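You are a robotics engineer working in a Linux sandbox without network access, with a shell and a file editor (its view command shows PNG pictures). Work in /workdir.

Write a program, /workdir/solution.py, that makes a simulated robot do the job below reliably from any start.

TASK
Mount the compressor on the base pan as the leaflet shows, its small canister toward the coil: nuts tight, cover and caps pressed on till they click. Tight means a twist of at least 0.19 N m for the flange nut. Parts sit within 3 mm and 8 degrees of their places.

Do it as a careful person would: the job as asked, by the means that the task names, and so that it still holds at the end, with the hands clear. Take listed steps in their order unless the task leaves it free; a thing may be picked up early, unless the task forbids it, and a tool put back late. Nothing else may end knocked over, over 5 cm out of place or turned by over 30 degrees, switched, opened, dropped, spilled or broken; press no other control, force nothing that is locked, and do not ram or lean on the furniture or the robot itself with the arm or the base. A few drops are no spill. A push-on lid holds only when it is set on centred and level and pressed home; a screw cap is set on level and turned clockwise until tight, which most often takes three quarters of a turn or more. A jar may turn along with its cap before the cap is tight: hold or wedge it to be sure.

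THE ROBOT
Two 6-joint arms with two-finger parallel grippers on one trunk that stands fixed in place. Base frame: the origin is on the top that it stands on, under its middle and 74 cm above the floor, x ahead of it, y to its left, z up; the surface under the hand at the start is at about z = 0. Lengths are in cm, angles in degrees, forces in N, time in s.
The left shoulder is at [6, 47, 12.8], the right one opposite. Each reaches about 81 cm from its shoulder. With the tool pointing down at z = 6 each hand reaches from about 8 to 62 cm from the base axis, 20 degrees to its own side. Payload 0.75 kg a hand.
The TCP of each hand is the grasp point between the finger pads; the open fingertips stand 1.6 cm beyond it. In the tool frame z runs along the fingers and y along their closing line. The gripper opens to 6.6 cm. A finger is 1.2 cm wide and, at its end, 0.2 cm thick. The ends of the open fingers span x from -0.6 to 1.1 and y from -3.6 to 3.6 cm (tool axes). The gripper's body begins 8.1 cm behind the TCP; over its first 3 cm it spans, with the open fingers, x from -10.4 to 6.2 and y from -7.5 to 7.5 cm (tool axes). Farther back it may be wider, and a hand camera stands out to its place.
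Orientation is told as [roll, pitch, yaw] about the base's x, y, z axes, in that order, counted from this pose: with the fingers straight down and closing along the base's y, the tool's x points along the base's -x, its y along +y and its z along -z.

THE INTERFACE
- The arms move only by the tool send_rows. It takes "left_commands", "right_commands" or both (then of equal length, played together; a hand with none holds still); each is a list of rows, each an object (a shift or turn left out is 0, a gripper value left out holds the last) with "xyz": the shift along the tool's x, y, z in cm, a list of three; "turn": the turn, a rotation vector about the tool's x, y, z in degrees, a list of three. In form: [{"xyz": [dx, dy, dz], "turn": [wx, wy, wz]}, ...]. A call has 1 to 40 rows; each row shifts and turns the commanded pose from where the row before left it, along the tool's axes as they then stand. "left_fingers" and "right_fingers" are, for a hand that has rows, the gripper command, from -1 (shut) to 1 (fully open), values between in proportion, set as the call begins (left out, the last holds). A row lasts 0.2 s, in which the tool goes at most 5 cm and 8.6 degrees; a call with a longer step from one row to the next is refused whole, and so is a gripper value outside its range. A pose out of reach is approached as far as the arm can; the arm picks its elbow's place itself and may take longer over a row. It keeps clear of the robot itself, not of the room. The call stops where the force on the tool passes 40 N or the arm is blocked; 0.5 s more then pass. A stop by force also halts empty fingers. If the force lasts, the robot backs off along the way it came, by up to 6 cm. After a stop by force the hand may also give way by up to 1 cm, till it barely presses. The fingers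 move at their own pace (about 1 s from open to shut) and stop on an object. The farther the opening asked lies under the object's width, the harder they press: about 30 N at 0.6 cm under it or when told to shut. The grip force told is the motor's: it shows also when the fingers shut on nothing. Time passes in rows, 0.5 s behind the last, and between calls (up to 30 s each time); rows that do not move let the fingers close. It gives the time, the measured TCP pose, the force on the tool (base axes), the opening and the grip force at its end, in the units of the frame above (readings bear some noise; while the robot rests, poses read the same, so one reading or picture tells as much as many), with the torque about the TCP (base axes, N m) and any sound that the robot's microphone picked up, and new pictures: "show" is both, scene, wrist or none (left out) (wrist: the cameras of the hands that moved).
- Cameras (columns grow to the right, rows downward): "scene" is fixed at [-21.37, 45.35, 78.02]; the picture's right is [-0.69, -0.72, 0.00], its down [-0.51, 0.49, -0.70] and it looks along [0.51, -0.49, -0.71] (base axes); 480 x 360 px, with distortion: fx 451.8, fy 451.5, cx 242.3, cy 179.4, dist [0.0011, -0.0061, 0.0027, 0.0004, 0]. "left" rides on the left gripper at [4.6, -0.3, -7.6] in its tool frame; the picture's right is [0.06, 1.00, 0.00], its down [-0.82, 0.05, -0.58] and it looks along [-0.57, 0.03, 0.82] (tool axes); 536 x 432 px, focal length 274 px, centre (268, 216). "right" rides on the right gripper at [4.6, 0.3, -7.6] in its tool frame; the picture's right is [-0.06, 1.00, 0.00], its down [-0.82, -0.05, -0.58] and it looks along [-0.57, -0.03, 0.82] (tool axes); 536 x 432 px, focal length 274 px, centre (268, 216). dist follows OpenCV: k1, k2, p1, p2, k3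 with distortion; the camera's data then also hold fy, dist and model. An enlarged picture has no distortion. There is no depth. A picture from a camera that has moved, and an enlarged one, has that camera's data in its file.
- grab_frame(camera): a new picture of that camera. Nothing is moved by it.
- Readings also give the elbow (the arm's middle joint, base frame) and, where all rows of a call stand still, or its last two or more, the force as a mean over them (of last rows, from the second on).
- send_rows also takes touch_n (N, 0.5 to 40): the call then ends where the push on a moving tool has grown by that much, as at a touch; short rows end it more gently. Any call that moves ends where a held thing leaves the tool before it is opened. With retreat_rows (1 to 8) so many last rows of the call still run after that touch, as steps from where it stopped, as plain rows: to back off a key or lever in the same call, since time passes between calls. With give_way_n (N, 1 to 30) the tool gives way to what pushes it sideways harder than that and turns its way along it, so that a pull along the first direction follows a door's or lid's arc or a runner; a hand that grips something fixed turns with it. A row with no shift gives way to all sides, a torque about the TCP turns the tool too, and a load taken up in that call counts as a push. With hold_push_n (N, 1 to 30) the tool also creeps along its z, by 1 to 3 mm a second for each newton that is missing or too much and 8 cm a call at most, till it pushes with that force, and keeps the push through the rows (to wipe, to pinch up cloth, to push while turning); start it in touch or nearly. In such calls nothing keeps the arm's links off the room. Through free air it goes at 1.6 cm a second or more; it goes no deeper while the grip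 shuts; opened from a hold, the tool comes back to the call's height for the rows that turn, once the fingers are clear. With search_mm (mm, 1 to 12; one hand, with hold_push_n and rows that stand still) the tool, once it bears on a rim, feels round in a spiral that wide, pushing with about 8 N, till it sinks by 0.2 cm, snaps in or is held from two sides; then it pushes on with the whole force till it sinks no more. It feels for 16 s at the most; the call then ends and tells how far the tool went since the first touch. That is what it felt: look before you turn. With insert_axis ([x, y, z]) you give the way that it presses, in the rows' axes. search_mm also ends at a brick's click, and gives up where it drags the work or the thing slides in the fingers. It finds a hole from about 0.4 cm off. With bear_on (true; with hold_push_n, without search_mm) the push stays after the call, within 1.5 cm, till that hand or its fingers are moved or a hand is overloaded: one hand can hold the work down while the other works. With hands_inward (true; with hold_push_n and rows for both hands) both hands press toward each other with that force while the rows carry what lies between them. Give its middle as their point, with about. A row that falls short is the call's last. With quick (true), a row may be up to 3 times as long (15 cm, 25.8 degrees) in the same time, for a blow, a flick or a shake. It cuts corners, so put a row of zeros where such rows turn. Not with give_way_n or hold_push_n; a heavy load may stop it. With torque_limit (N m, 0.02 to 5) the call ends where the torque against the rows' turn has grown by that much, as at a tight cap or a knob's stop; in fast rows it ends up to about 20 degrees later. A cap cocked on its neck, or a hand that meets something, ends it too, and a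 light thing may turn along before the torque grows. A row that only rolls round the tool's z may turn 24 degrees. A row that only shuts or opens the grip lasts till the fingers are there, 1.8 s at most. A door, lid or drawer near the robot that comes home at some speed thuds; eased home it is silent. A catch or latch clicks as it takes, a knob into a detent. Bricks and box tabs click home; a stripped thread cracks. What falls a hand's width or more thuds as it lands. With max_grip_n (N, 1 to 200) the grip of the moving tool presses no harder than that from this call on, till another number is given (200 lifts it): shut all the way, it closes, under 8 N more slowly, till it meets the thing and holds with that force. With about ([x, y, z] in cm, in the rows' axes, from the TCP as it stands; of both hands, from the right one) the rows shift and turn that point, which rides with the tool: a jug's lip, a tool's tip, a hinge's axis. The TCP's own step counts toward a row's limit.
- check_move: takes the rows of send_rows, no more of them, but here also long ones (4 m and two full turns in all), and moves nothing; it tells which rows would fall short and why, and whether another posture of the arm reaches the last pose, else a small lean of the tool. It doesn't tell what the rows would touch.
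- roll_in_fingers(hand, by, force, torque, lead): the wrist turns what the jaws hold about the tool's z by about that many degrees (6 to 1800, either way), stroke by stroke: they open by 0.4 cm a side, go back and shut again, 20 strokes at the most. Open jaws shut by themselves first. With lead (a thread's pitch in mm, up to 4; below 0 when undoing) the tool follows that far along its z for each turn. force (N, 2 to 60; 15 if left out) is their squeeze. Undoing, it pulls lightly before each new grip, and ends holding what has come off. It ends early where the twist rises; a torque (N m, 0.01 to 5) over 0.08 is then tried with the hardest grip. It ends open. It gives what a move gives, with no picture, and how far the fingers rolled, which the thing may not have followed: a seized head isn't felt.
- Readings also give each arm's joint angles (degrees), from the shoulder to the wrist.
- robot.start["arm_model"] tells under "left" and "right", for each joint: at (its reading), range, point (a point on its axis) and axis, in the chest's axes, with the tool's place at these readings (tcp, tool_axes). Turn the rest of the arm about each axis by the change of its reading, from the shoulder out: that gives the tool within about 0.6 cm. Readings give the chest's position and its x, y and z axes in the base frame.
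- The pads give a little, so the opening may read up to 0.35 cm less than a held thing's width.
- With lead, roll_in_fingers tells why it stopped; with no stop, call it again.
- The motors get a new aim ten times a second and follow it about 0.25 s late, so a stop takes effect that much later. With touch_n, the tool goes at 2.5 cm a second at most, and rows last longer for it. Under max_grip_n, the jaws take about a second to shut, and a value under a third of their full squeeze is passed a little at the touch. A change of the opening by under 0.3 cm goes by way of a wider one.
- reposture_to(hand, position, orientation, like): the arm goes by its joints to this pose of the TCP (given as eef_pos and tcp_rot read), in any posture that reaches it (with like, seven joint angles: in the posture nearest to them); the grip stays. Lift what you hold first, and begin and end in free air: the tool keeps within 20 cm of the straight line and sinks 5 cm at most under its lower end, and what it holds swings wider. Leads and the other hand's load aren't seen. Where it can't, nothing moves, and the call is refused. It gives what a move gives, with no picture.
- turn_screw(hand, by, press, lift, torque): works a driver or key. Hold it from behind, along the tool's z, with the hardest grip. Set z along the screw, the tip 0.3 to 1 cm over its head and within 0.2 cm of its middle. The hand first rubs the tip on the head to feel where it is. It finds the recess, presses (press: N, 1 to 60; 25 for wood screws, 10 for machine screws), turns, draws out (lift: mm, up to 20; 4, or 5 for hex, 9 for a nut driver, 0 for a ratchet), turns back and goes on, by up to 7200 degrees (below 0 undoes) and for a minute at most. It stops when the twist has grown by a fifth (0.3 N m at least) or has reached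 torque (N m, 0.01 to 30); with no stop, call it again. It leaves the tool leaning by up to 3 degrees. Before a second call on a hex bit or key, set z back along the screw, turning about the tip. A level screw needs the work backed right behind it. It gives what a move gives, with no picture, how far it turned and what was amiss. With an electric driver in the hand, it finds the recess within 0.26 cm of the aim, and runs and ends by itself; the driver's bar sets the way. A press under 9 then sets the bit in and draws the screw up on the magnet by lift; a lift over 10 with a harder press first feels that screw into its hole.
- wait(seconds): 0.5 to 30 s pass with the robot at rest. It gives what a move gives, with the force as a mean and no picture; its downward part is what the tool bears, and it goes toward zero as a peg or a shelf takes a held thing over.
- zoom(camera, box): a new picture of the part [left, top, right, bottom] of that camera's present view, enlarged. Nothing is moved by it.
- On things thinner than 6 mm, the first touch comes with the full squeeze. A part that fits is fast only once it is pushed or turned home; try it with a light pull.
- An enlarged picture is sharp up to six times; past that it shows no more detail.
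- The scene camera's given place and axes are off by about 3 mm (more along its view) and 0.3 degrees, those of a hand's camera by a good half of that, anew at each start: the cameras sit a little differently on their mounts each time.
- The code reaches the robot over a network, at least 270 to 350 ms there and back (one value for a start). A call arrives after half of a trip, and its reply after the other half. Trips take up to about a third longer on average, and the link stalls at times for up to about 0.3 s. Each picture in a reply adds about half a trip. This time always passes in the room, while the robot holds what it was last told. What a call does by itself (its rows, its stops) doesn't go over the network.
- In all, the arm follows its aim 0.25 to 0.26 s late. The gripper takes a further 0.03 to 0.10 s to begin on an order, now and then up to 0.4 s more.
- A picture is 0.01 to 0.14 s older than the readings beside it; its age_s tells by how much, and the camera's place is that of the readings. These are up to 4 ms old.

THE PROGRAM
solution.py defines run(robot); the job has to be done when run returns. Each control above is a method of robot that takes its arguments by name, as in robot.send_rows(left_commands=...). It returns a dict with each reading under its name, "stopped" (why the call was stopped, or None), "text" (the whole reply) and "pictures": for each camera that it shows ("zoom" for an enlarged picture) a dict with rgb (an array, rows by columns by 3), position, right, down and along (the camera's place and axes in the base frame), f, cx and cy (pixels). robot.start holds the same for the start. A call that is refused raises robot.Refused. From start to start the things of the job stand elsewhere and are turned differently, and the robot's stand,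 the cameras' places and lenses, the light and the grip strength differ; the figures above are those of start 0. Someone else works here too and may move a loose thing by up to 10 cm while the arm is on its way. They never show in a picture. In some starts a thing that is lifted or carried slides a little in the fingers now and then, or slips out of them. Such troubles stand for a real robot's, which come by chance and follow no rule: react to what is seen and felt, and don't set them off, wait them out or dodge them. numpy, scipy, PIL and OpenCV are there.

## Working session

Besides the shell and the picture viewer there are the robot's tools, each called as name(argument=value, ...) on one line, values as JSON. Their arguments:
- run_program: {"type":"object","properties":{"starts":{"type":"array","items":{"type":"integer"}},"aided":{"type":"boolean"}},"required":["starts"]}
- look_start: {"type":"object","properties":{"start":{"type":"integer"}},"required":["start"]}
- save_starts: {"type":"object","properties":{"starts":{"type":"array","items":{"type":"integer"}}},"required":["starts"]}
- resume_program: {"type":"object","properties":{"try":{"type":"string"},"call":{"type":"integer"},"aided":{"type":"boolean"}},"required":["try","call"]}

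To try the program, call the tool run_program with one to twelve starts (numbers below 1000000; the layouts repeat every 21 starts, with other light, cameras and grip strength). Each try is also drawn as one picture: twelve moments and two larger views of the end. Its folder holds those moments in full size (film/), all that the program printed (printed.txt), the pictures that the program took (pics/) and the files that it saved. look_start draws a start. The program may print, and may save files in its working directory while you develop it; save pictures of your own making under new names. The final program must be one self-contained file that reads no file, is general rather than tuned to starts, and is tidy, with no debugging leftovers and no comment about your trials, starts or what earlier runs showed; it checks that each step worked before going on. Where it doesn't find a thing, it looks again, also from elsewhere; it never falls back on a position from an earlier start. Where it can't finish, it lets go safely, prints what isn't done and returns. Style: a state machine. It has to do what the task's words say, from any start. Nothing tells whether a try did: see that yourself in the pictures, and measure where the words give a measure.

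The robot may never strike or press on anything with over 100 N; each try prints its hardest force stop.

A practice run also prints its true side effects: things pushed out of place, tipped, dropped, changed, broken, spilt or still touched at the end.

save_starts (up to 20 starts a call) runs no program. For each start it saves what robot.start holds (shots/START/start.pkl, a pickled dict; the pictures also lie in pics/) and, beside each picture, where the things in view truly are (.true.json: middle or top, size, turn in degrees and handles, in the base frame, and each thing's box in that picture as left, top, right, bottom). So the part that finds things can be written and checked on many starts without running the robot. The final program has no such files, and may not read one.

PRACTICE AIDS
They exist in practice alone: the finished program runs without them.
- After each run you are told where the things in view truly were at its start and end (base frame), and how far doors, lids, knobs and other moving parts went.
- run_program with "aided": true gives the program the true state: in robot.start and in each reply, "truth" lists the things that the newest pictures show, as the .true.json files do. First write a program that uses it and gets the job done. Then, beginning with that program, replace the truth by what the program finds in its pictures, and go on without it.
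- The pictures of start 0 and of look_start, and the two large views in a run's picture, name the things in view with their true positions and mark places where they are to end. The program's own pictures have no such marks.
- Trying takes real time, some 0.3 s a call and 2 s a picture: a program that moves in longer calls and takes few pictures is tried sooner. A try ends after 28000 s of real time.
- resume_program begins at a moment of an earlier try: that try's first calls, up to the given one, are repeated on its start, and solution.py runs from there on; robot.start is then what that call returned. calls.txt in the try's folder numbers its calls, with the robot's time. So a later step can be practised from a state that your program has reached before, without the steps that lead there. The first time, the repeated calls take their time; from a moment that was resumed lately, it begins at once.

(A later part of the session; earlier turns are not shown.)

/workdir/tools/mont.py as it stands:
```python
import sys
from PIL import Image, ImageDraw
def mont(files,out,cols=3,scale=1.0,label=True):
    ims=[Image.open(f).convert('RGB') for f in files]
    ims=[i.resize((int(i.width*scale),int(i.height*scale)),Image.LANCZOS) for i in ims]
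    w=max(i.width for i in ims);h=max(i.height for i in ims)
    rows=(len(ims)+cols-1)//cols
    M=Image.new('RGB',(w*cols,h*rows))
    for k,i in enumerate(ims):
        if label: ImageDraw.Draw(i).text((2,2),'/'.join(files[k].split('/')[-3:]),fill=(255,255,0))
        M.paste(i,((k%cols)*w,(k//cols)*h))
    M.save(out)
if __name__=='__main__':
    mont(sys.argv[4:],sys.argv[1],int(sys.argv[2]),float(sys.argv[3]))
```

View /workdir/tmp/m.png

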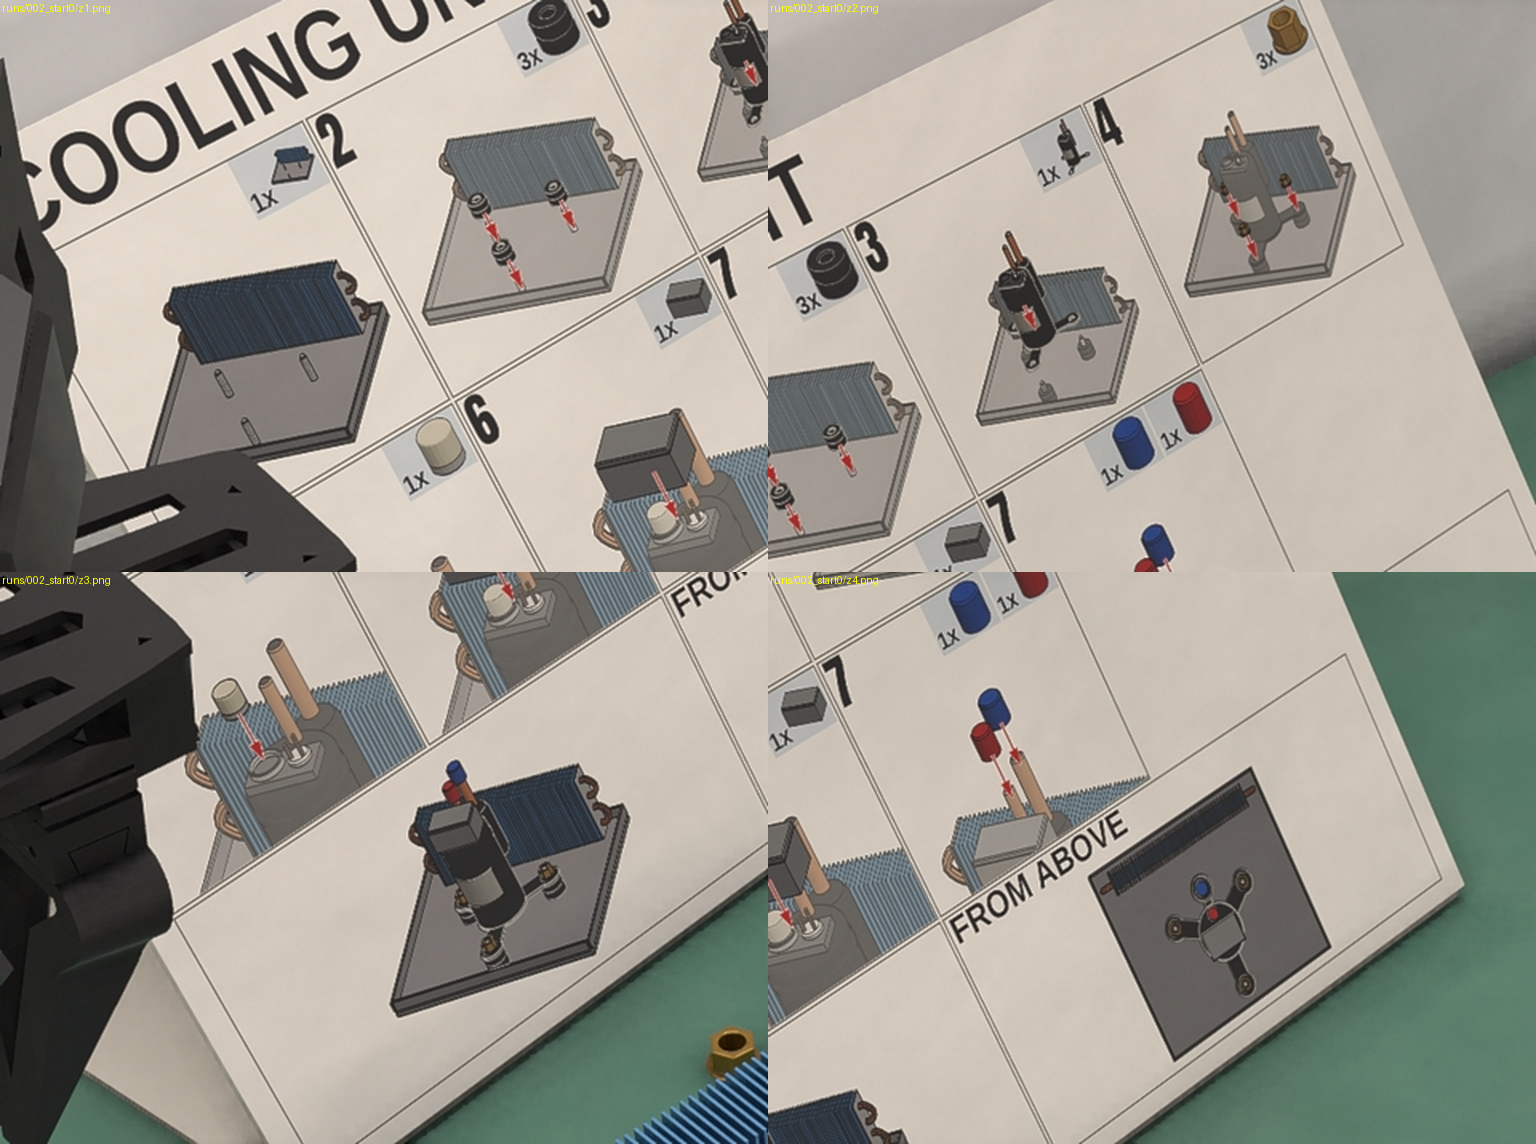

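View /workdir/tmp/m2.png

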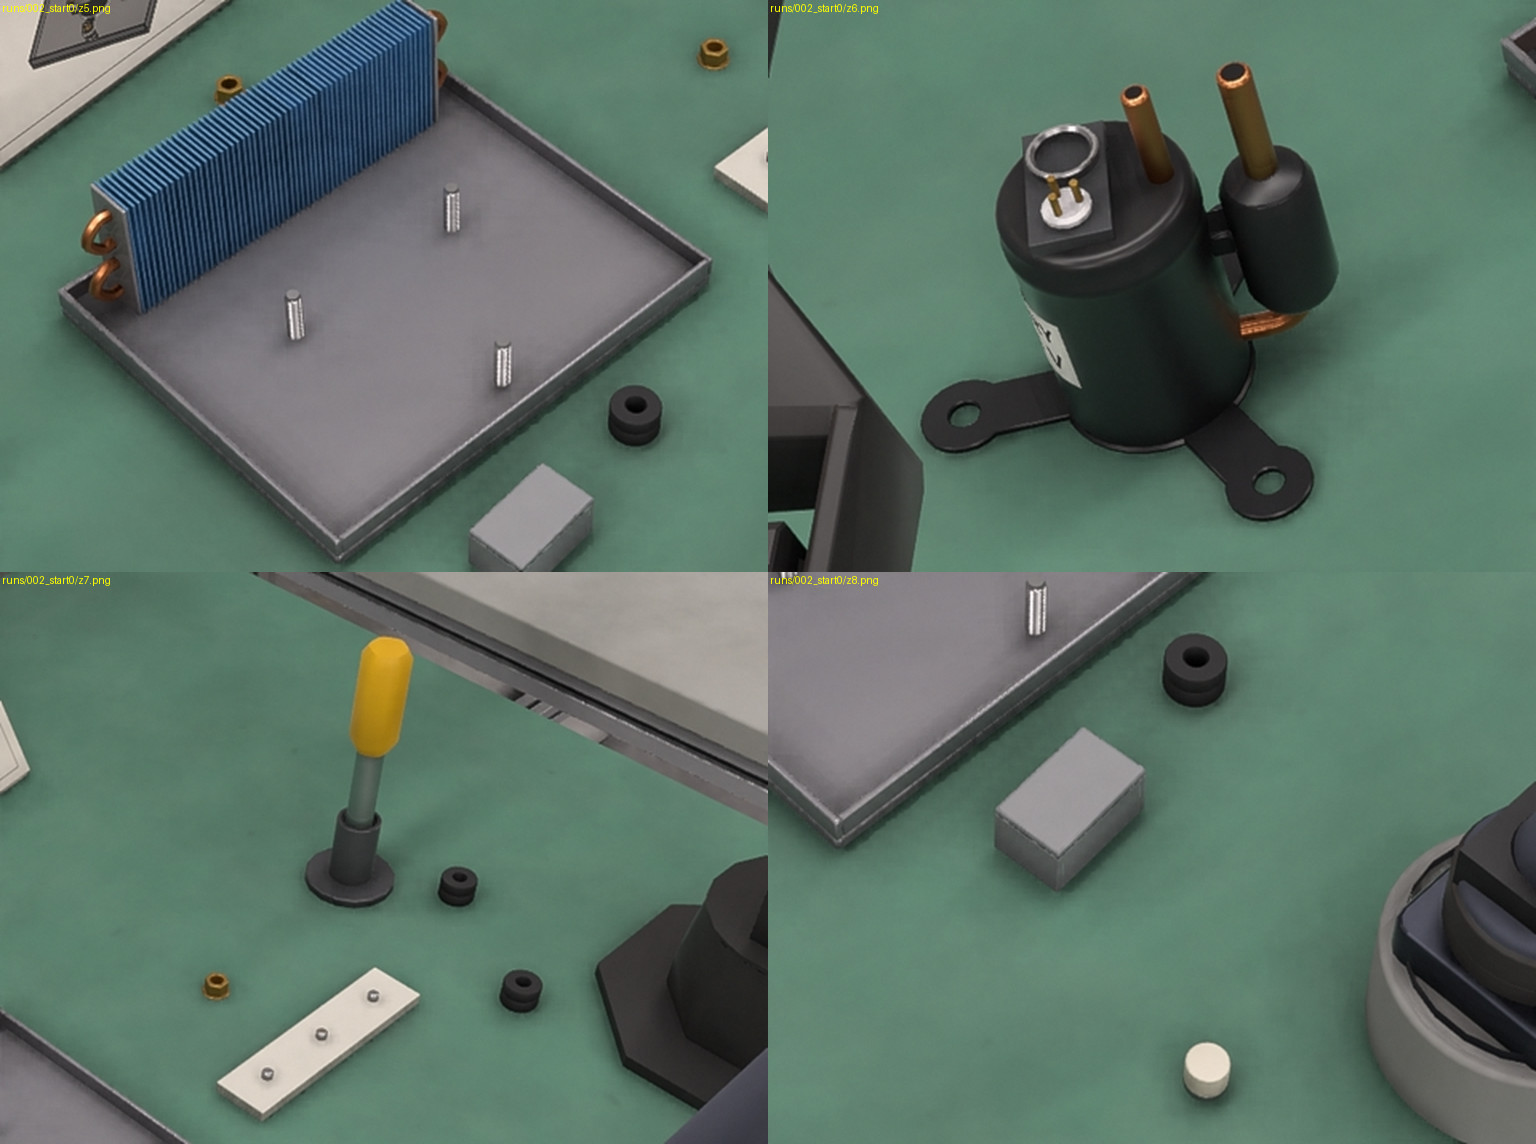

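```bash
cd /workdir; python3 tools/mont.py tmp/m.png 4 1 shots/{0,1,2,3,4,5,6,7,8,9,10,11}/pics/000_scene.png;python3 tools/mont.py tmp/m2.png 4 1 shots/{12,13,14,15,16,17,18,19}/pics/000_scene.png
python3 - <<'E'
import json,pickle
for s in range(20):
    T={}
    for c in ['scene','left','right']:
        for t in json.load(open(f'shots/{s}/pics/000_{c}.true.json'))['things']:
            T[(t['name'],tuple(t['centre']))]=t
    st=pickle.load(open(f'shots/{s}/start.pkl','rb'))
    print('==',s,st['left_eef_pos'],st['right_eef_pos'],st['chest position'],st['pictures']['scene']['position'],st['pictures']['scene']['along'],st['pictures']['scene']['f'],st['pictures']['left']['f'],st['pictures']['left']['rgb'].shape)
    print('   '+'; '.join(f"{k[0].split()[-1] if 'cap' not in k[0] else k[0][:3]} {k[1]} {T[k]['yaw']:.0f}"+(f" sz{T[k]['size']}" if k[0] in('compressor','base pan') else '')+(f" tilt{T[k]['tilt']}" if T[k]['tilt'] else '') for k in sorted(T)))
E
```

```text
== 0 [30.41, 28.8, 29.5] [39.51, -46.98, 20.23] [-0.01, 0.02, 12.8] [-21.37  45.35  78.02] [ 0.5077 -0.4862 -0.7112] 451.8 273.5 (432, 536, 3)
   pan (31.0, 0.0, 3.9) -90 sz[24.0, 20.0, 7.8]; blu (23.7, 32.9, 0.8) 119; compressor (38.5, 27.5, 6.4) 152 sz[12.6, 13.1, 12.8]; nut (31.7, -24.2, 0.5) -59; nut (47.3, -3.6, 0.5) -6; driver (33.0, -39.0, 9.3) -90; protector (5.7, 9.2, 0.7) -12; red (22.9, 19.3, 0.8) -128; grommet (17.5, -2.9, 0.8) -34; grommet (18.1, -37.2, 0.8) -156; grommet (27.0, -42.8, 0.8) 110; cover (16.1, 5.2, 1.2) 95
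== 1 [38.3, 33.38, 26.51] [28.71, -1.36, 22.37] [-0.01, -0.01, 12.78] [-16.11   4.59 105.38] [ 0.4356 -0.1258 -0.8913] 398.5 273.5 (432, 536, 3)
   pan (31.0, 0.0, 3.9) -90 sz[24.0, 20.0, 7.8]; blu (44.8, 36.4, 0.8) -168; compressor (29.8, 25.1, 6.4) -49 sz[12.6, 13.1, 12.8]; nut (13.8, -33.0, 0.5) 160; nut (14.6, -15.2, 0.5) -160; nut (37.9, -21.7, 0.5) 175; leaflet (64.1, -7.9, 13.3) -84; driver (33.0, -39.0, 9.3) -90; protector (36.2, 38.0, 0.7) -98; red (47.2, 10.7, 0.8) -160; grommet (8.8, -3.0, 0.8) -43; grommet (16.6, -24.7, 0.8) -34; grommet (30.0, -28.4, 0.8) 36; cover (45.6, 28.0, 1.2) 99
== 2 [33.54, 25.02, 26.41] [28.67, -1.05, 22.35] [0.0, -0.03, 12.8] [18.89 87.77 52.24] [ 0.1664 -0.8812 -0.4424] 453.7 273.5 (432, 536, 3)
   pan (31.0, -5.0, 3.9) -90 sz[24.0, 20.0, 7.8]; blu (28.6, 31.7, 0.8) 125; compressor (36.4, 20.9, 6.4) 74 sz[12.6, 13.1, 12.8]; nut (11.9, -30.7, 0.5) 172; nut (29.2, -23.2, 0.5) 132; nut (45.4, -19.4, 0.5) -62; leaflet (60.9, 4.0, 13.3) -97; driver (33.0, -44.0, 9.3) -90; protector (19.4, 25.2, 0.7) 57; red (24.6, 33.2, 0.8) 116; grommet (11.6, -25.7, 0.8) -96; grommet (27.6, -42.6, 0.8) -72; grommet (42.0, -32.3, 0.8) 38; cover (47.4, 36.0, 1.2) 101
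== 3 [37.49, 41.81, 25.94] [39.5, -46.97, 20.24] [-0.01, 0.02, 12.8] [  1.19 -60.47  88.87] [ 0.2546  0.5844 -0.7705] 443.2 273.5 (432, 536, 3)
   blu (20.2, 44.4, 0.8) 82; compressor (20.4, 23.8, 6.4) 97 sz[12.6, 13.1, 12.8]; nut (43.1, -23.8, 0.5) 12; nut (44.4, -0.1, 0.5) -164; nut (45.0, -28.7, 0.5) 14; driver (33.0, -39.0, 9.3) -90; protector (40.1, 32.9, 0.7) -71; red (41.8, 20.0, 0.8) 161; grommet (17.1, -9.6, 0.8) 117; grommet (44.6, -12.1, 0.8) -30; cover (35.3, 24.4, 1.2) -175
== 4 [30.62, 28.55, 32.15] [34.95, -3.75, 22.37] [-0.01, -0.0, 12.8] [-18.12   9.86 108.65] [ 0.387  -0.1202 -0.9142] 372.0 273.5 (432, 536, 3)
   pan (26.0, -5.0, 3.9) -90 sz[24.0, 20.0, 7.8]; blu (23.1, 17.3, 0.8) 155; compressor (36.2, 26.4, 6.4) 84 sz[12.6, 13.1, 12.8]; nut (14.7, -32.0, 0.5) 27; nut (37.6, -26.4, 0.5) 165; nut (38.5, -30.9, 0.5) 0; leaflet (53.6, -9.3, 13.3) -92; driver (28.0, -44.0, 9.3) -90; protector (19.3, 36.5, 0.7) -118; red (9.8, 5.3, 0.8) 11; grommet (8.1, -34.4, 0.8) -170; grommet (11.3, -17.4, 0.8) -27; grommet (21.3, 11.4, 0.8) -49; cover (33.0, 44.4, 1.2) 51
== 5 [35.35, 29.35, 22.68] [28.8, -0.02, 22.34] [-0.0, 0.0, 12.8] [27.85 94.99 34.61] [-0.0501 -0.9599 -0.2759] 442.6 273.5 (432, 536, 3)
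   pan (31.0, 0.0, 3.9) -90 sz[24.0, 20.0, 7.8]; blu (4.4, 20.9, 0.8) 117; compressor (29.2, 26.5, 6.4) -90 sz[12.6, 13.1, 12.8]; nut (14.1, -29.1, 0.5) -79; nut (20.2, -17.3, 0.5) 81; nut (25.0, -24.2, 1.3) -133; leaflet (58.2, 8.8, 13.3) -101; driver (33.0, -39.0, 9.3) -90; protector (42.2, 22.4, 0.7) -171; red (7.6, 13.9, 0.8) -14; grommet (22.2, -42.5, 0.8) -48; grommet (30.2, -25.1, 0.8) 85; grommet (44.5, -22.3, 0.8) -36; cover (31.1, 43.7, 1.2) -72
== 6 [32.05, 14.77, 22.48] [33.72, -9.99, 22.47] [-0.03, 0.0, 12.8] [ -9.81 -36.02 142.24] [ 0.2235  0.2106 -0.9517] 478.9 273.5 (432, 536, 3)
   pan (31.0, -10.0, 3.9) -90 sz[24.0, 20.0, 7.8]; blu (47.9, 17.2, 0.8) -57; compressor (7.8, 21.1, 6.4) -83 sz[12.6, 13.1, 12.8]; nut (16.2, -26.5, 0.5) 38; nut (20.9, -25.0, 0.5) -93; nut (26.5, -46.7, 0.5) 10; leaflet (66.1, -10.1, 13.3) -88; driver (33.0, -49.0, 9.3) -90; protector (54.9, 21.0, 0.7) -128; red (41.9, 15.0, 0.8) -160; grommet (35.2, -27.2, 0.8) 25; grommet (44.4, -21.7, 0.8) 128; grommet (48.0, -13.9, 0.8) 43; cover (30.1, 25.8, 1.2) 13
== 7 [35.37, 22.31, 22.56] [32.87, -12.35, 22.48] [-0.01, 0.01, 12.77] [-21.06  53.37  88.71] [ 0.4642 -0.4795 -0.7447] 478.9 273.5 (432, 536, 3)
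   pan (26.0, -5.0, 3.9) -90 sz[24.0, 20.0, 7.8]; blu (30.0, 15.9, 0.8) -69; compressor (34.0, 35.9, 6.4) 154 sz[12.6, 13.1, 12.8]; nut (8.3, -21.7, 0.5) -46; nut (36.1, -42.5, 0.5) 8; nut (37.9, -21.5, 0.5) -72; leaflet (57.5, -3.5, 13.3) -86; driver (28.0, -44.0, 9.3) -90; protector (39.6, 19.1, 0.7) 58; red (33.3, 11.0, 0.8) 142; grommet (8.2, -9.3, 0.8) -128; grommet (8.3, -34.9, 0.8) 126; grommet (40.0, -33.6, 0.8) -145; cover (13.5, 18.9, 1.2) -127
== 8 [31.62, 27.49, 31.68] [39.45, -47.04, 20.21] [0.01, 0.01, 12.81] [-13.22 -50.71  92.85] [ 0.337   0.4544 -0.8246] 361.9 273.5 (432, 536, 3)
   pan (31.0, 0.0, 3.9) -90 sz[24.0, 20.0, 7.8]; blu (31.7, 42.9, 0.8) 107; compressor (29.0, 24.8, 6.4) -174 sz[12.6, 13.1, 12.8]; nut (17.3, -17.1, 0.5) 56; nut (30.8, -20.0, 0.5) -156; nut (30.9, -33.8, 0.5) -163; leaflet (61.0, -10.7, 13.3) -81; driver (33.0, -39.0, 9.3) -90; protector (18.1, 41.0, 0.7) 86; red (36.8, 38.2, 0.8) -4; grommet (9.4, -18.3, 0.8) -144; grommet (13.5, -29.0, 0.8) 123; grommet (14.2, -3.3, 0.8) -8; cover (11.5, 13.4, 1.2) -146
== 9 [28.93, 30.31, 32.63] [39.46, -46.97, 20.21] [0.01, 0.01, 12.8] [-14.87 -65.3   85.13] [ 0.3589  0.6066 -0.7094] 385.9 273.5 (432, 536, 3)
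   pan (31.0, 10.0, 3.9) -90 sz[24.0, 20.0, 7.8]; blu (20.5, 38.1, 0.8) 169; compressor (8.6, 21.7, 6.4) 130 sz[12.6, 13.1, 12.8]; nut (12.2, -11.1, 0.5) 19; nut (15.3, -16.4, 0.5) -104; nut (37.1, -8.9, 0.5) -67; driver (33.0, -29.0, 9.3) -90; protector (30.0, 31.3, 0.7) 32; red (43.1, 35.2, 0.8) -32; grommet (29.4, -14.0, 0.8) 12; grommet (45.1, 22.7, 0.8) -85; cover (38.2, 58.8, 1.2) 25
== 10 [36.68, 20.0, 22.54] [34.26, -7.82, 22.41] [-0.01, 0.01, 12.8] [-18.84 -14.64 109.76] [ 0.366   0.0342 -0.93  ] 457.9 273.5 (432, 536, 3)
   pan (31.0, -5.0, 3.9) -90 sz[24.0, 20.0, 7.8]; blu (25.3, 16.6, 0.8) -70; compressor (9.6, 14.8, 6.4) 168 sz[12.6, 13.1, 12.8]; nut (18.0, -0.7, 0.5) -120; nut (18.2, -25.4, 0.5) -159; nut (47.0, -40.4, 0.5) -137; leaflet (56.0, -2.1, 13.3) -90; driver (33.0, -44.0, 9.3) -90; protector (38.3, 27.2, 0.7) -121; red (32.5, 34.3, 0.8) 142; grommet (12.2, -15.2, 0.8) 53; grommet (12.3, -10.4, 0.8) -104; grommet (32.1, -26.7, 0.8) 4; cover (34.6, 18.3, 1.2) -3
== 11 [35.91, 21.36, 22.58] [34.18, -8.12, 22.43] [-0.01, 0.01, 12.81] [ -8.36  15.66 108.77] [ 0.3541 -0.2345 -0.9053] 429.9 273.5 (432, 536, 3)
   pan (31.0, -10.0, 3.9) -90 sz[24.0, 20.0, 7.8]; blu (48.0, 12.4, 0.8) -69; compressor (29.9, 13.6, 6.4) 112 sz[12.6, 13.1, 12.8]; nut (7.5, -15.0, 0.5) 111; nut (43.4, -26.2, 0.5) -90; nut (47.8, -17.9, 0.5) 38; leaflet (63.4, -21.4, 13.3) -87; driver (33.0, -49.0, 9.3) -90; protector (16.1, 23.2, 0.7) 154; red (16.9, 17.4, 0.8) 75; grommet (14.3, -9.4, 0.8) -143; grommet (30.2, -29.4, 0.8) -147; grommet (30.9, -38.3, 0.8) -31; cover (37.0, 29.3, 1.2) -136
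== 12 [31.24, 27.89, 29.49] [28.78, -0.08, 22.39] [-0.01, -0.01, 12.8] [  1.96  -0.23 115.39] [ 0.2033 -0.0141 -0.979 ] 394.9 273.5 (432, 536, 3)
   pan (31.0, -5.0, 3.9) -90 sz[24.0, 20.0, 7.8]; compressor (22.2, 20.0, 6.4) 8 sz[12.6, 13.1, 12.8]; nut (14.8, 4.7, 0.5) 65; nut (38.2, -25.5, 0.5) -65; nut (45.1, -18.1, 0.5) 78; leaflet (65.8, -7.6, 13.3) -90; protector (34.1, 30.5, 0.7) 9; red (33.4, 11.9, 0.8) -118; grommet (32.5, -21.5, 0.8) -76; grommet (46.6, 4.1, 0.8) -33; grommet (53.4, -33.3, 0.8) 140; cover (50.0, 13.2, 1.2) -145
== 13 [34.43, 31.15, 30.28] [28.67, 0.1, 22.35] [-0.01, 0.01, 12.8] [-17.79  91.36  40.4 ] [ 0.46   -0.829  -0.3181] 402.3 273.5 (432, 536, 3)
   pan (31.0, 0.0, 3.9) -90 sz[24.0, 20.0, 7.8]; blu (31.4, 46.2, 0.8) 156; compressor (28.6, 26.6, 6.4) 28 sz[12.6, 13.1, 12.8]; nut (36.8, -20.8, 0.5) 138; nut (46.2, -10.4, 0.5) -67; leaflet (62.6, 0.5, 13.3) -81; driver (33.0, -39.0, 9.3) -90; protector (46.8, 27.6, 0.7) -65; red (50.4, 29.4, 0.8) -33; grommet (13.8, -10.5, 0.8) -170; grommet (15.3, -15.2, 0.8) 157; grommet (16.6, -36.2, 0.8) 105; cover (47.6, 43.5, 1.2) 28
== 14 [29.21, 30.06, 34.84] [28.62, -2.71, 22.4] [0.02, 0.02, 12.79] [-10.7   52.74  82.69] [ 0.2213 -0.5886 -0.7776] 466.1 273.5 (432, 536, 3)
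   pan (21.0, -5.0, 3.9) -90 sz[24.0, 20.0, 7.8]; blu (19.3, 25.4, 0.8) -19; compressor (9.8, 21.0, 6.4) -91 sz[12.6, 13.1, 12.8]; nut (27.3, -23.1, 0.5) -159; nut (35.6, 3.2, 0.5) 177; nut (36.7, -14.8, 0.5) 61; leaflet (51.3, -4.9, 13.3) -90; driver (23.1, -44.0, 9.3) -79 tilt1; protector (21.1, 29.6, 0.7) -106; red (38.5, 20.6, 0.8) 135; grommet (-3.0, -14.7, 0.8) 147; grommet (5.7, -21.9, 0.8) -53; grommet (20.4, -26.2, 0.8) -25; cover (22.4, 13.0, 1.2) 117
== 15 [29.18, 20.17, 28.26] [33.74, -9.98, 25.56] [-0.0, -0.02, 12.79] [-34.68  57.11  64.53] [ 0.4823 -0.6484 -0.5891] 410.3 273.5 (432, 536, 3)
   pan (26.0, -5.0, 3.9) -90 sz[24.0, 20.0, 7.8]; blu (17.2, 27.2, 0.8) -129; compressor (37.2, 23.6, 6.4) -99 sz[12.6, 13.1, 12.8]; nut (10.8, -1.7, 0.5) -100; nut (24.4, -25.9, 0.5) 33; nut (30.5, -22.3, 0.5) 63; leaflet (59.7, -6.1, 13.3) -86; driver (28.0, -44.0, 9.3) -90; protector (9.8, 3.6, 0.7) 69; red (27.6, 9.5, 0.8) -18; grommet (6.5, -31.2, 0.8) -8; grommet (31.1, -36.4, 0.8) -87; cover (6.1, 28.6, 1.2) -139
== 16 [33.96, 24.52, 27.05] [28.85, -0.42, 22.7] [-0.0, 0.01, 12.8] [-31.4  -86.99  84.95] [ 0.4299  0.6828 -0.5907] 478.9 273.5 (432, 536, 3)
   pan (31.0, 0.0, 3.9) -90 sz[24.0, 20.0, 7.8]; blu (32.7, 36.2, 0.8) 105; compressor (25.1, 23.7, 6.4) -165 sz[12.6, 13.1, 12.8]; nut (26.6, -36.6, 0.5) 139; nut (38.5, -28.3, 0.5) 104; nut (45.3, -9.3, 0.5) -132; leaflet (59.6, -3.4, 13.3) -93; driver (33.0, -39.0, 9.3) -90; protector (20.8, 36.5, 0.7) 86; red (43.8, 5.2, 0.8) -125; grommet (9.4, -26.6, 0.8) -178; grommet (31.2, -24.5, 0.8) 174; grommet (31.9, -16.6, 0.8) 105; cover (38.5, 30.0, 1.2) 178
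== 17 [36.76, 42.21, 29.78] [39.47, -47.01, 20.21] [-0.01, -0.0, 12.8] [ -4.28  24.91 108.25] [ 0.3141 -0.1473 -0.9379] 432.9 273.5 (432, 536, 3)
   blu (21.4, 45.6, 0.8) 161; compressor (24.0, 24.8, 6.4) -61 sz[12.6, 13.1, 12.8]; nut (12.8, -32.0, 0.5) -91; nut (13.3, -7.8, 0.5) 104; nut (13.6, -2.8, 0.5) 13; driver (33.0, -39.0, 9.3) -90; protector (47.7, 20.9, 0.7) 168; red (38.3, 42.4, 0.8) 150; grommet (34.6, -17.4, 0.8) -68; grommet (42.0, -19.4, 0.8) -174; grommet (46.0, -6.4, 0.8) 8; cover (44.9, 33.5, 1.2) -140
== 18 [32.87, 12.87, 25.43] [35.94, -21.16, 22.59] [0.01, 0.0, 12.78] [ 0.23 47.89 88.91] [ 0.2383 -0.5614 -0.7925] 466.9 273.5 (432, 536, 3)
   pan (31.0, -10.0, 3.9) -90 sz[24.0, 20.0, 7.8]; blu (9.6, -8.4, 0.8) 111; compressor (29.5, 12.6, 6.4) 108 sz[12.6, 13.1, 12.8]; nut (5.5, -25.1, 0.5) 11; nut (44.5, -40.8, 0.5) -166; nut (45.8, -23.0, 0.5) 106; leaflet (64.6, -6.8, 13.3) -93; driver (33.0, -49.0, 9.3) -90; protector (30.1, 30.7, 0.7) 82; red (40.9, 22.0, 0.8) 11; grommet (17.4, -8.5, 0.8) 7; grommet (28.4, -47.6, 0.8) 97; grommet (30.8, -26.6, 0.8) -84; cover (10.7, 13.1, 1.2) 103
== 19 [32.73, 26.14, 28.18] [34.66, -5.89, 22.42] [-0.01, 0.02, 12.81] [-10.32  78.68  49.12] [ 0.4414 -0.7681 -0.4639] 478.9 273.5 (432, 536, 3)
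   pan (31.0, 0.0, 3.9) -90 sz[24.0, 20.0, 7.8]; blu (4.2, 11.1, 0.8) 92; compressor (39.8, 20.3, 6.4) -88 sz[12.6, 13.1, 12.8]; nut (17.6, -9.5, 0.5) 70; nut (35.7, -29.7, 0.5) 10; nut (47.7, -1.1, 0.5) -141; leaflet (63.0, -8.3, 13.3) -84; driver (33.0, -39.0, 9.3) -90; protector (32.8, 43.9, 0.7) 6; red (43.5, 34.7, 0.8) 1; grommet (15.3, -20.3, 0.8) -144; grommet (32.5, -33.9, 0.8) -112; grommet (38.6, -25.2, 0.8) -123; cover (28.1, 26.5, 1.2) -86
```

View /workdir/tmp/m.png

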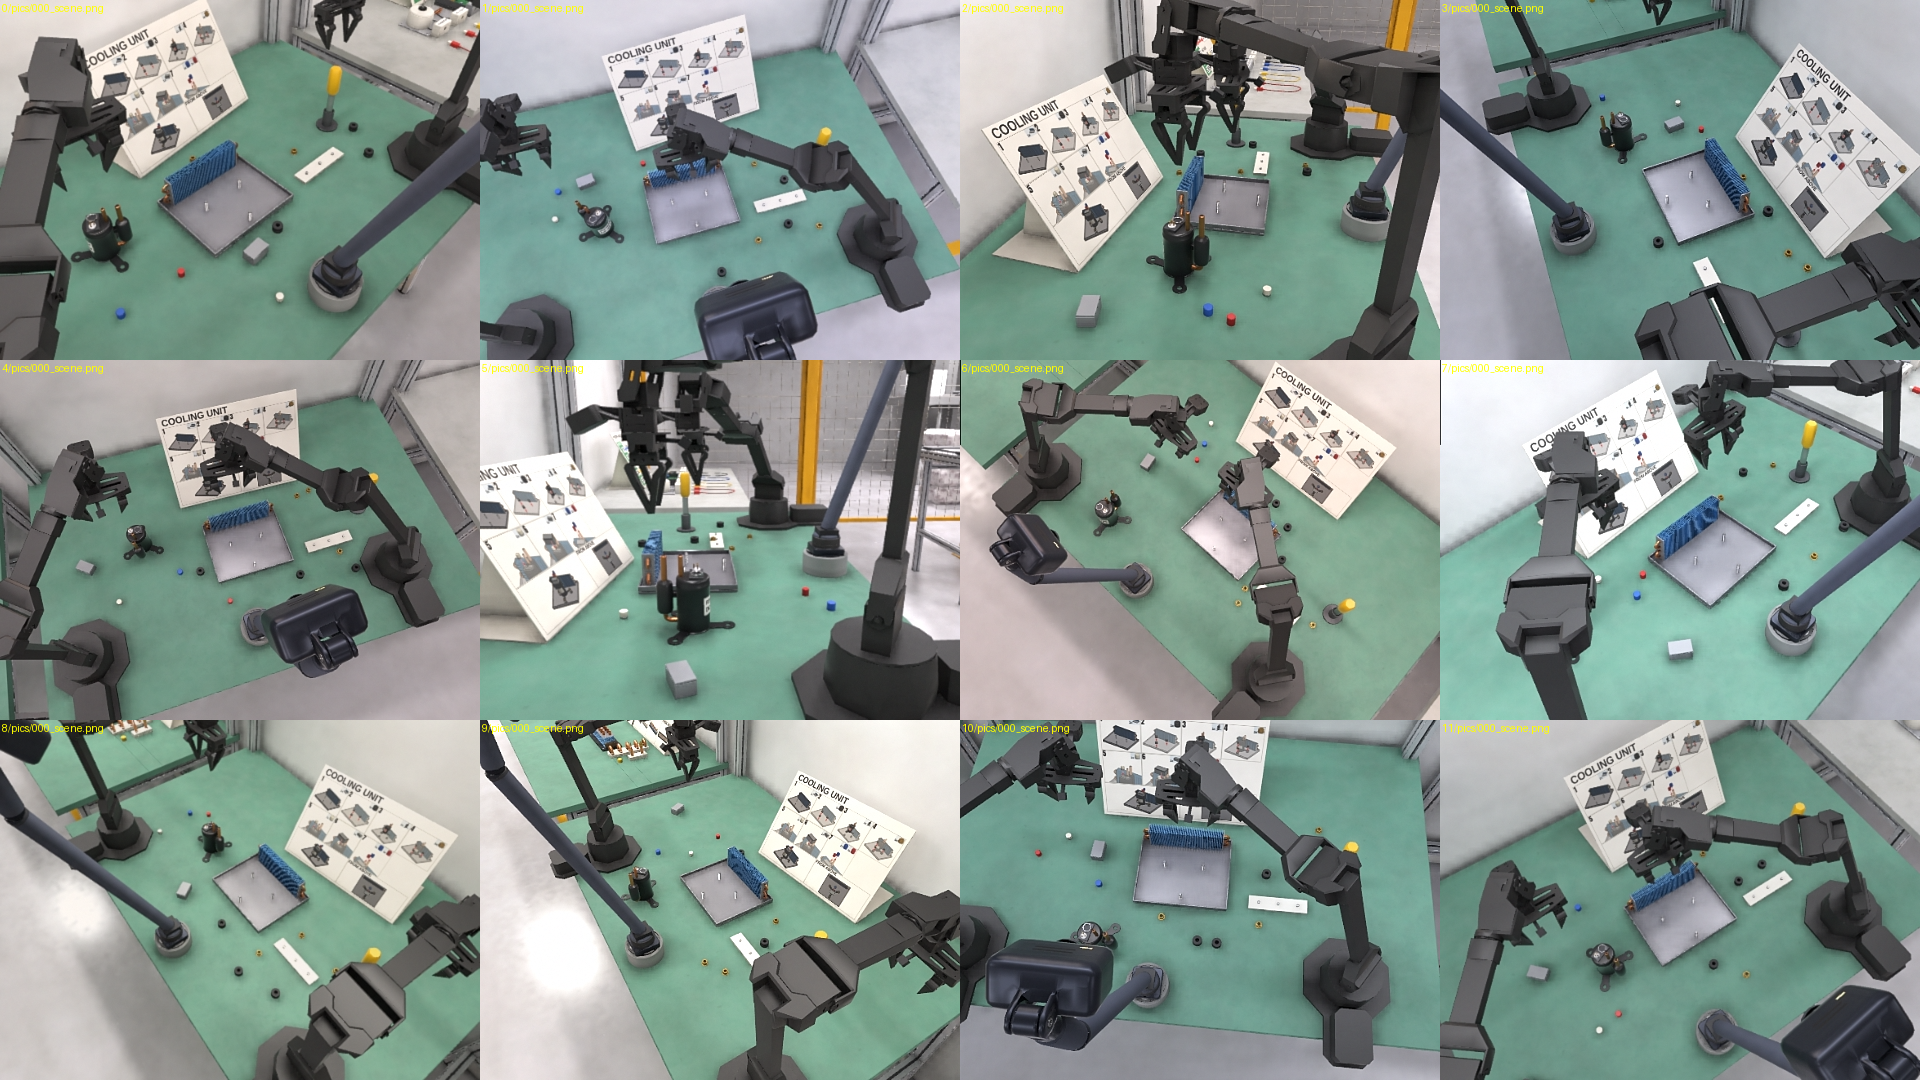

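View /workdir/tmp/m2.png

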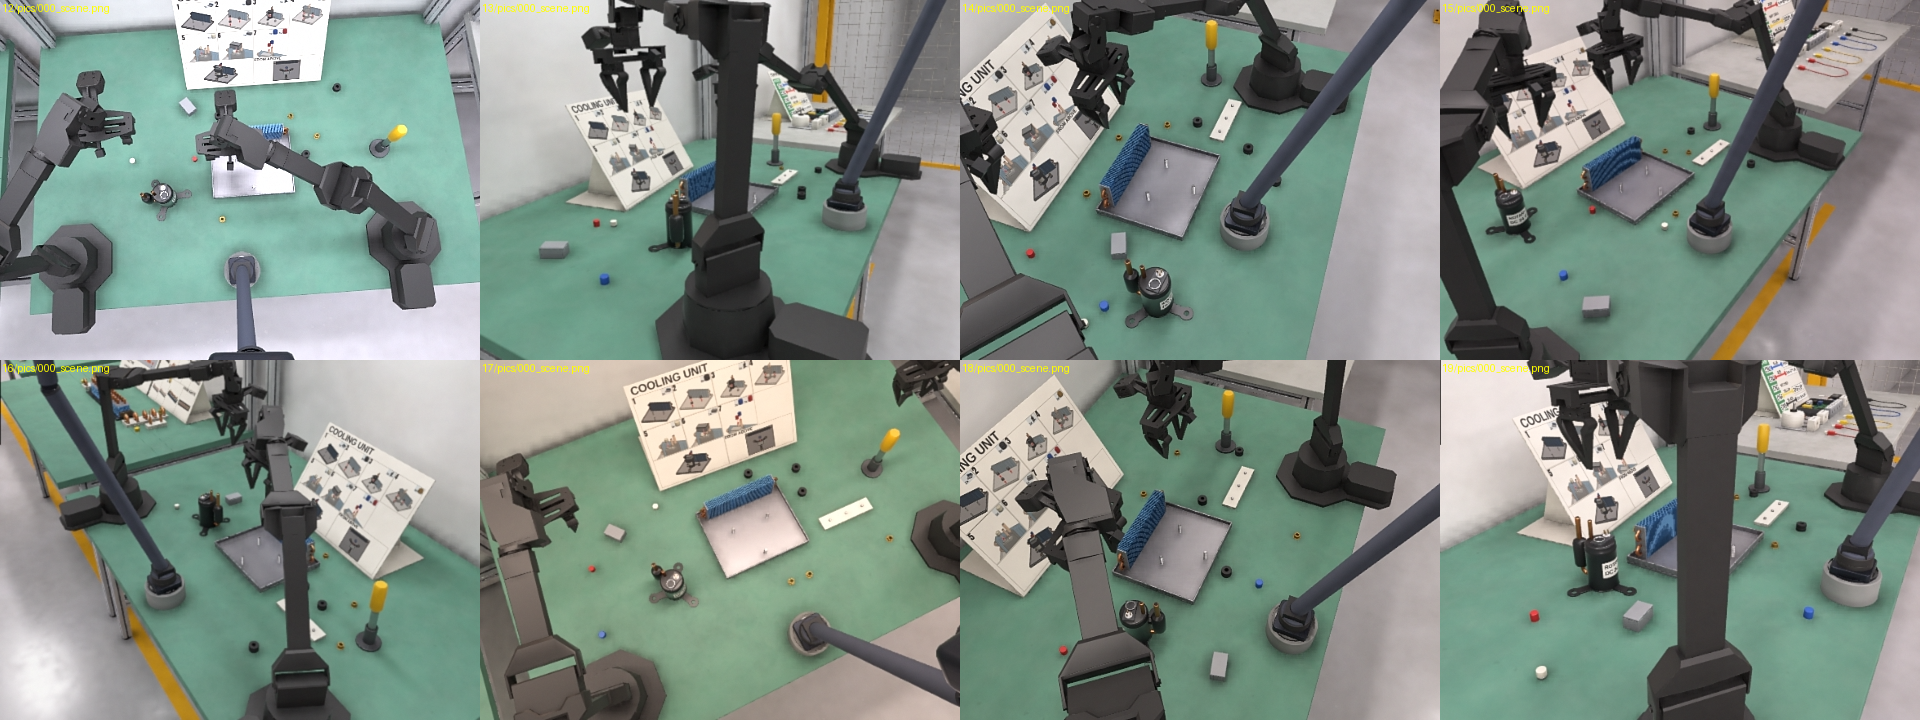

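```bash
cd /workdir; cat > solution.py <<'E'
import numpy as np, pickle, time, os, sys
from scipy.spatial.transform import Rotation as Ro
R0=np.diag([-1.,1,-1])
def pose(r,h):
    return np.array(r[h+'_eef_pos']),Ro.from_euler('xyz',r[h+'_tcp_rot'],degrees=True).as_matrix()@R0
def run(robot):
    import scipy, cv2, PIL
    print(np.__version__,scipy.__version__,cv2.__version__,sys.version)
    log=[]
    h='left'
    def send(rows,tag,**k):
        t=time.time()
        r=robot.send_rows(**{h+'_commands':rows},**k)
        print(tag,r['time_s'],r[h+'_eef_pos'],r[h+'_tcp_rot'],r[h+'_joint angles'],r[h+'_force'],r[h+'_gripper_width'],r['stopped'],round(time.time()-t,2))
        return r
    r=send([{}],'zero'); print(r['text']); print(list(r.keys()))
    for i in range(2): r=send([{}],'zero')
    for i in range(10): r=send([{'xyz':[0.1,0,0]}],'x+.1')
    for i in range(14): r=send([{'xyz':[-0.1,0,0]}],'x-.1')
    for i in range(8): r=send([{'xyz':[0,0,0.2]}],'z+.2')
    for i in range(10): r=send([{'xyz':[0,0,-0.2]}],'z-.2')
    for i in range(6): r=send([{'turn':[0,0,1]}],'rz+1')
    for i in range(6): r=send([{'turn':[0,1,0]}],'ry+1')
    r=send([{'xyz':[0,-2,0]}]*5,'y-10')
    r=send([{}]*5,'zero')
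    r=send([{'xyz':[0,2,0]}]*5,'y+10')
    r=send([{}]*5,'zero',left_fingers=-1,show='wrist')
    print(r['text'])
    r=robot.check_move(left_commands=[{'xyz':[-40,0,0]}]); print(r)
E
```

```text
(no output)
```

run_program(starts=[0], aided=true)

```text
start 0: the program ran to its end; ended at 70 s after 62 calls; force stops 0; side effects: none; picture: runs/003_start0/film.png
truly, at the start (base frame, cm): compressor middle [38.5, 27.5, 6.4], turned 152.0 degrees; rubber grommet middle [27.0, -42.8, 0.8], turned 110.0 degrees; rubber grommet middle [17.5, -2.9, 0.8], turned -34.0 degrees; rubber grommet middle [18.1, -37.2, 0.8], turned -156.0 degrees; overload protector middle [5.7, 9.2, 0.7], turned -12.0 degrees; flange nut middle [31.7, -24.2, 0.5], turned -59.0 degrees; flange nut middle [47.3, -3.6, 0.5], turned -6.0 degrees; terminal cover middle [16.1, 5.2, 1.2], turned 95.0 degrees; red pipe cap middle [22.9, 19.3, 0.8], turned -128.0 degrees; blue pipe cap middle [23.7, 32.9, 0.8], turned 119.0 degrees; nut driver middle [33.0, -39.0, 9.3], turned -90.0 degrees; base pan middle [31.0, 0.0, 3.9], turned -90.0 degrees
truly, at the end (base frame, cm): compressor middle [38.5, 27.5, 6.4], turned 152.0 degrees; rubber grommet middle [27.0, -42.8, 0.8], turned 110.0 degrees; rubber grommet middle [17.5, -2.9, 0.8], turned -34.0 degrees; rubber grommet middle [18.1, -37.2, 0.8], turned -156.0 degrees; overload protector middle [5.7, 9.2, 0.7], turned -12.0 degrees; flange nut middle [31.7, -24.2, 0.5], turned -59.0 degrees; flange nut middle [47.3, -3.6, 0.5], turned -6.0 degrees; terminal cover middle [16.1, 5.2, 1.2], turned 95.0 degrees; red pipe cap middle [22.9, 19.3, 0.8], turned -128.0 degrees; blue pipe cap middle [23.7, 32.9, 0.8],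 turned 119.0 degrees; nut driver middle [33.0, -39.0, 9.3], turned -90.0 degrees; base pan middle [31.0, 0.0, 3.9], turned -90.0 degrees
29.6]
left_elbow: [9.16, 44.8, 43.43]
right_eef_pos: [39.54, -46.99, 20.23]
right_tcp_rot: [-0.2, 1.1, 0.4]
right_force: [-0.5, 0.1, 0.2]
right_mean force: [-0.19, 0.0, -0.12]
right_torque: [0.0, -0.03, 0.01]
right_gripper_width: 6.61
right_grip_force: 0.1
right_joint angles: [0.1, -3.6, 0.0, 99.2, -0.2, 85.6, -0.3]
right_elbow: [10.02, -47.14, 42.88]
left joints allow a turn about the tool's z of: [200.0, -140.0]
chest position: [-0.01, 0.02, 12.8]
chest axes: [[1.0, 0.0, 0.0], [0.0, 1.0, 0.0], [0.0, 0.0, 1.0]]
{'stopped': None, 'text': 'left hand would fall short: row 1 (row 1: joint 5 at its end (1 is at the shoulder); short by 22.2 cm and 0.0 degrees; no clear posture reaches the last pose from here)', 'left hand would fall short': 'row 1 (row 1: joint 5 at its end (1 is at the shoulder); short by 22.2 cm and 0.0 degrees; no clear posture reaches the last pose from here)', 'truth': [{'name': 'compressor', 'centre': [38.5, 27.5, 6.4], 'size': [12.6, 13.1, 12.8], 'yaw': 152.0, 'tilt': 0, 'foot_top_z': [0.0, 12.8]}, {'name': 'rubber grommet', 'centre': [27.0, -42.8, 0.8], 'size': [2.4, 2.3, 1.6], 'yaw': 110.0, 'tilt': 0, 'foot_top_z': [0.0, 1.6]}, {'name': 'rubber grommet', 'centre': [17.5, -2.9, 0.8], 'size': [2.4, 2.3, 1.6], 'yaw': -34.0, 'tilt': 0, 'foot_top_z': [0.0, 1.6]}, {'name': 'rubber grommet', 'centre': [18.1, -37.2, 0.8], 'size': [2.4, 2.3, 1.6], 'yaw': -156.0, 'tilt': 0, 'foot_top_z': [0.0, 1.6]}, {'name': 'overload protector', 'centre': [5.7, 9.2, 0.7], 'size': [1.5, 1.5, 1.4], 'yaw': -12.0, 'tilt': 0, 'foot_top_z': [0.0, 1.4]}, {'name': 'flange nut', 'centre': [31.7, -24.2, 0.5], 'size': [1.8, 1.7, 1.0], 'yaw': -59.0, 'tilt':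 0, 'foot_top_z': [0.0, 1.0]}, {'name': 'flange nut', 'centre': [47.3, -3.6, 0.5], 'size': [1.8, 1.7, 1.0], 'yaw': -6.0, 'tilt': 0, 'foot_top_z': [0.0, 1.0]}, {'name': 'terminal cover', 'centre': [16.1, 5.2, 1.2], 'size': [4.9, 3.0, 2.4], 'yaw': 95.0, 'tilt': 0, 'foot_top_z': [0.0, 2.4]}, {'name': 'red pipe cap', 'centre': [22.9, 19.3, 0.8], 'size': [1.4, 1.4, 1.5], 'yaw': -128.0, 'tilt': 0, 'foot_top_z': [0.0, 1.5]}, {'name': 'blue pipe cap', 'centre': [23.7, 32.9, 0.8], 'size': [1.6, 1.6, 1.5], 'yaw': 119.0, 'tilt': 0, 'foot_top_z': [0.0, 1.5]}, {'name': 'nut driver', 'centre': [33.0, -39.0, 9.3], 'size': [3.0, 3.0, 17.2], 'yaw': -90.0, 'tilt': 0, 'foot_top_z': [0.7, 17.9]}, {'name': 'base pan', 'centre': [31.0, 0.0, 3.9], 'size': [24.0, 20.0, 7.8], 'yaw': -90.0, 'tilt': 0, 'foot_top_z': [0.0, 7.8]}], 'pictures': {}}
```

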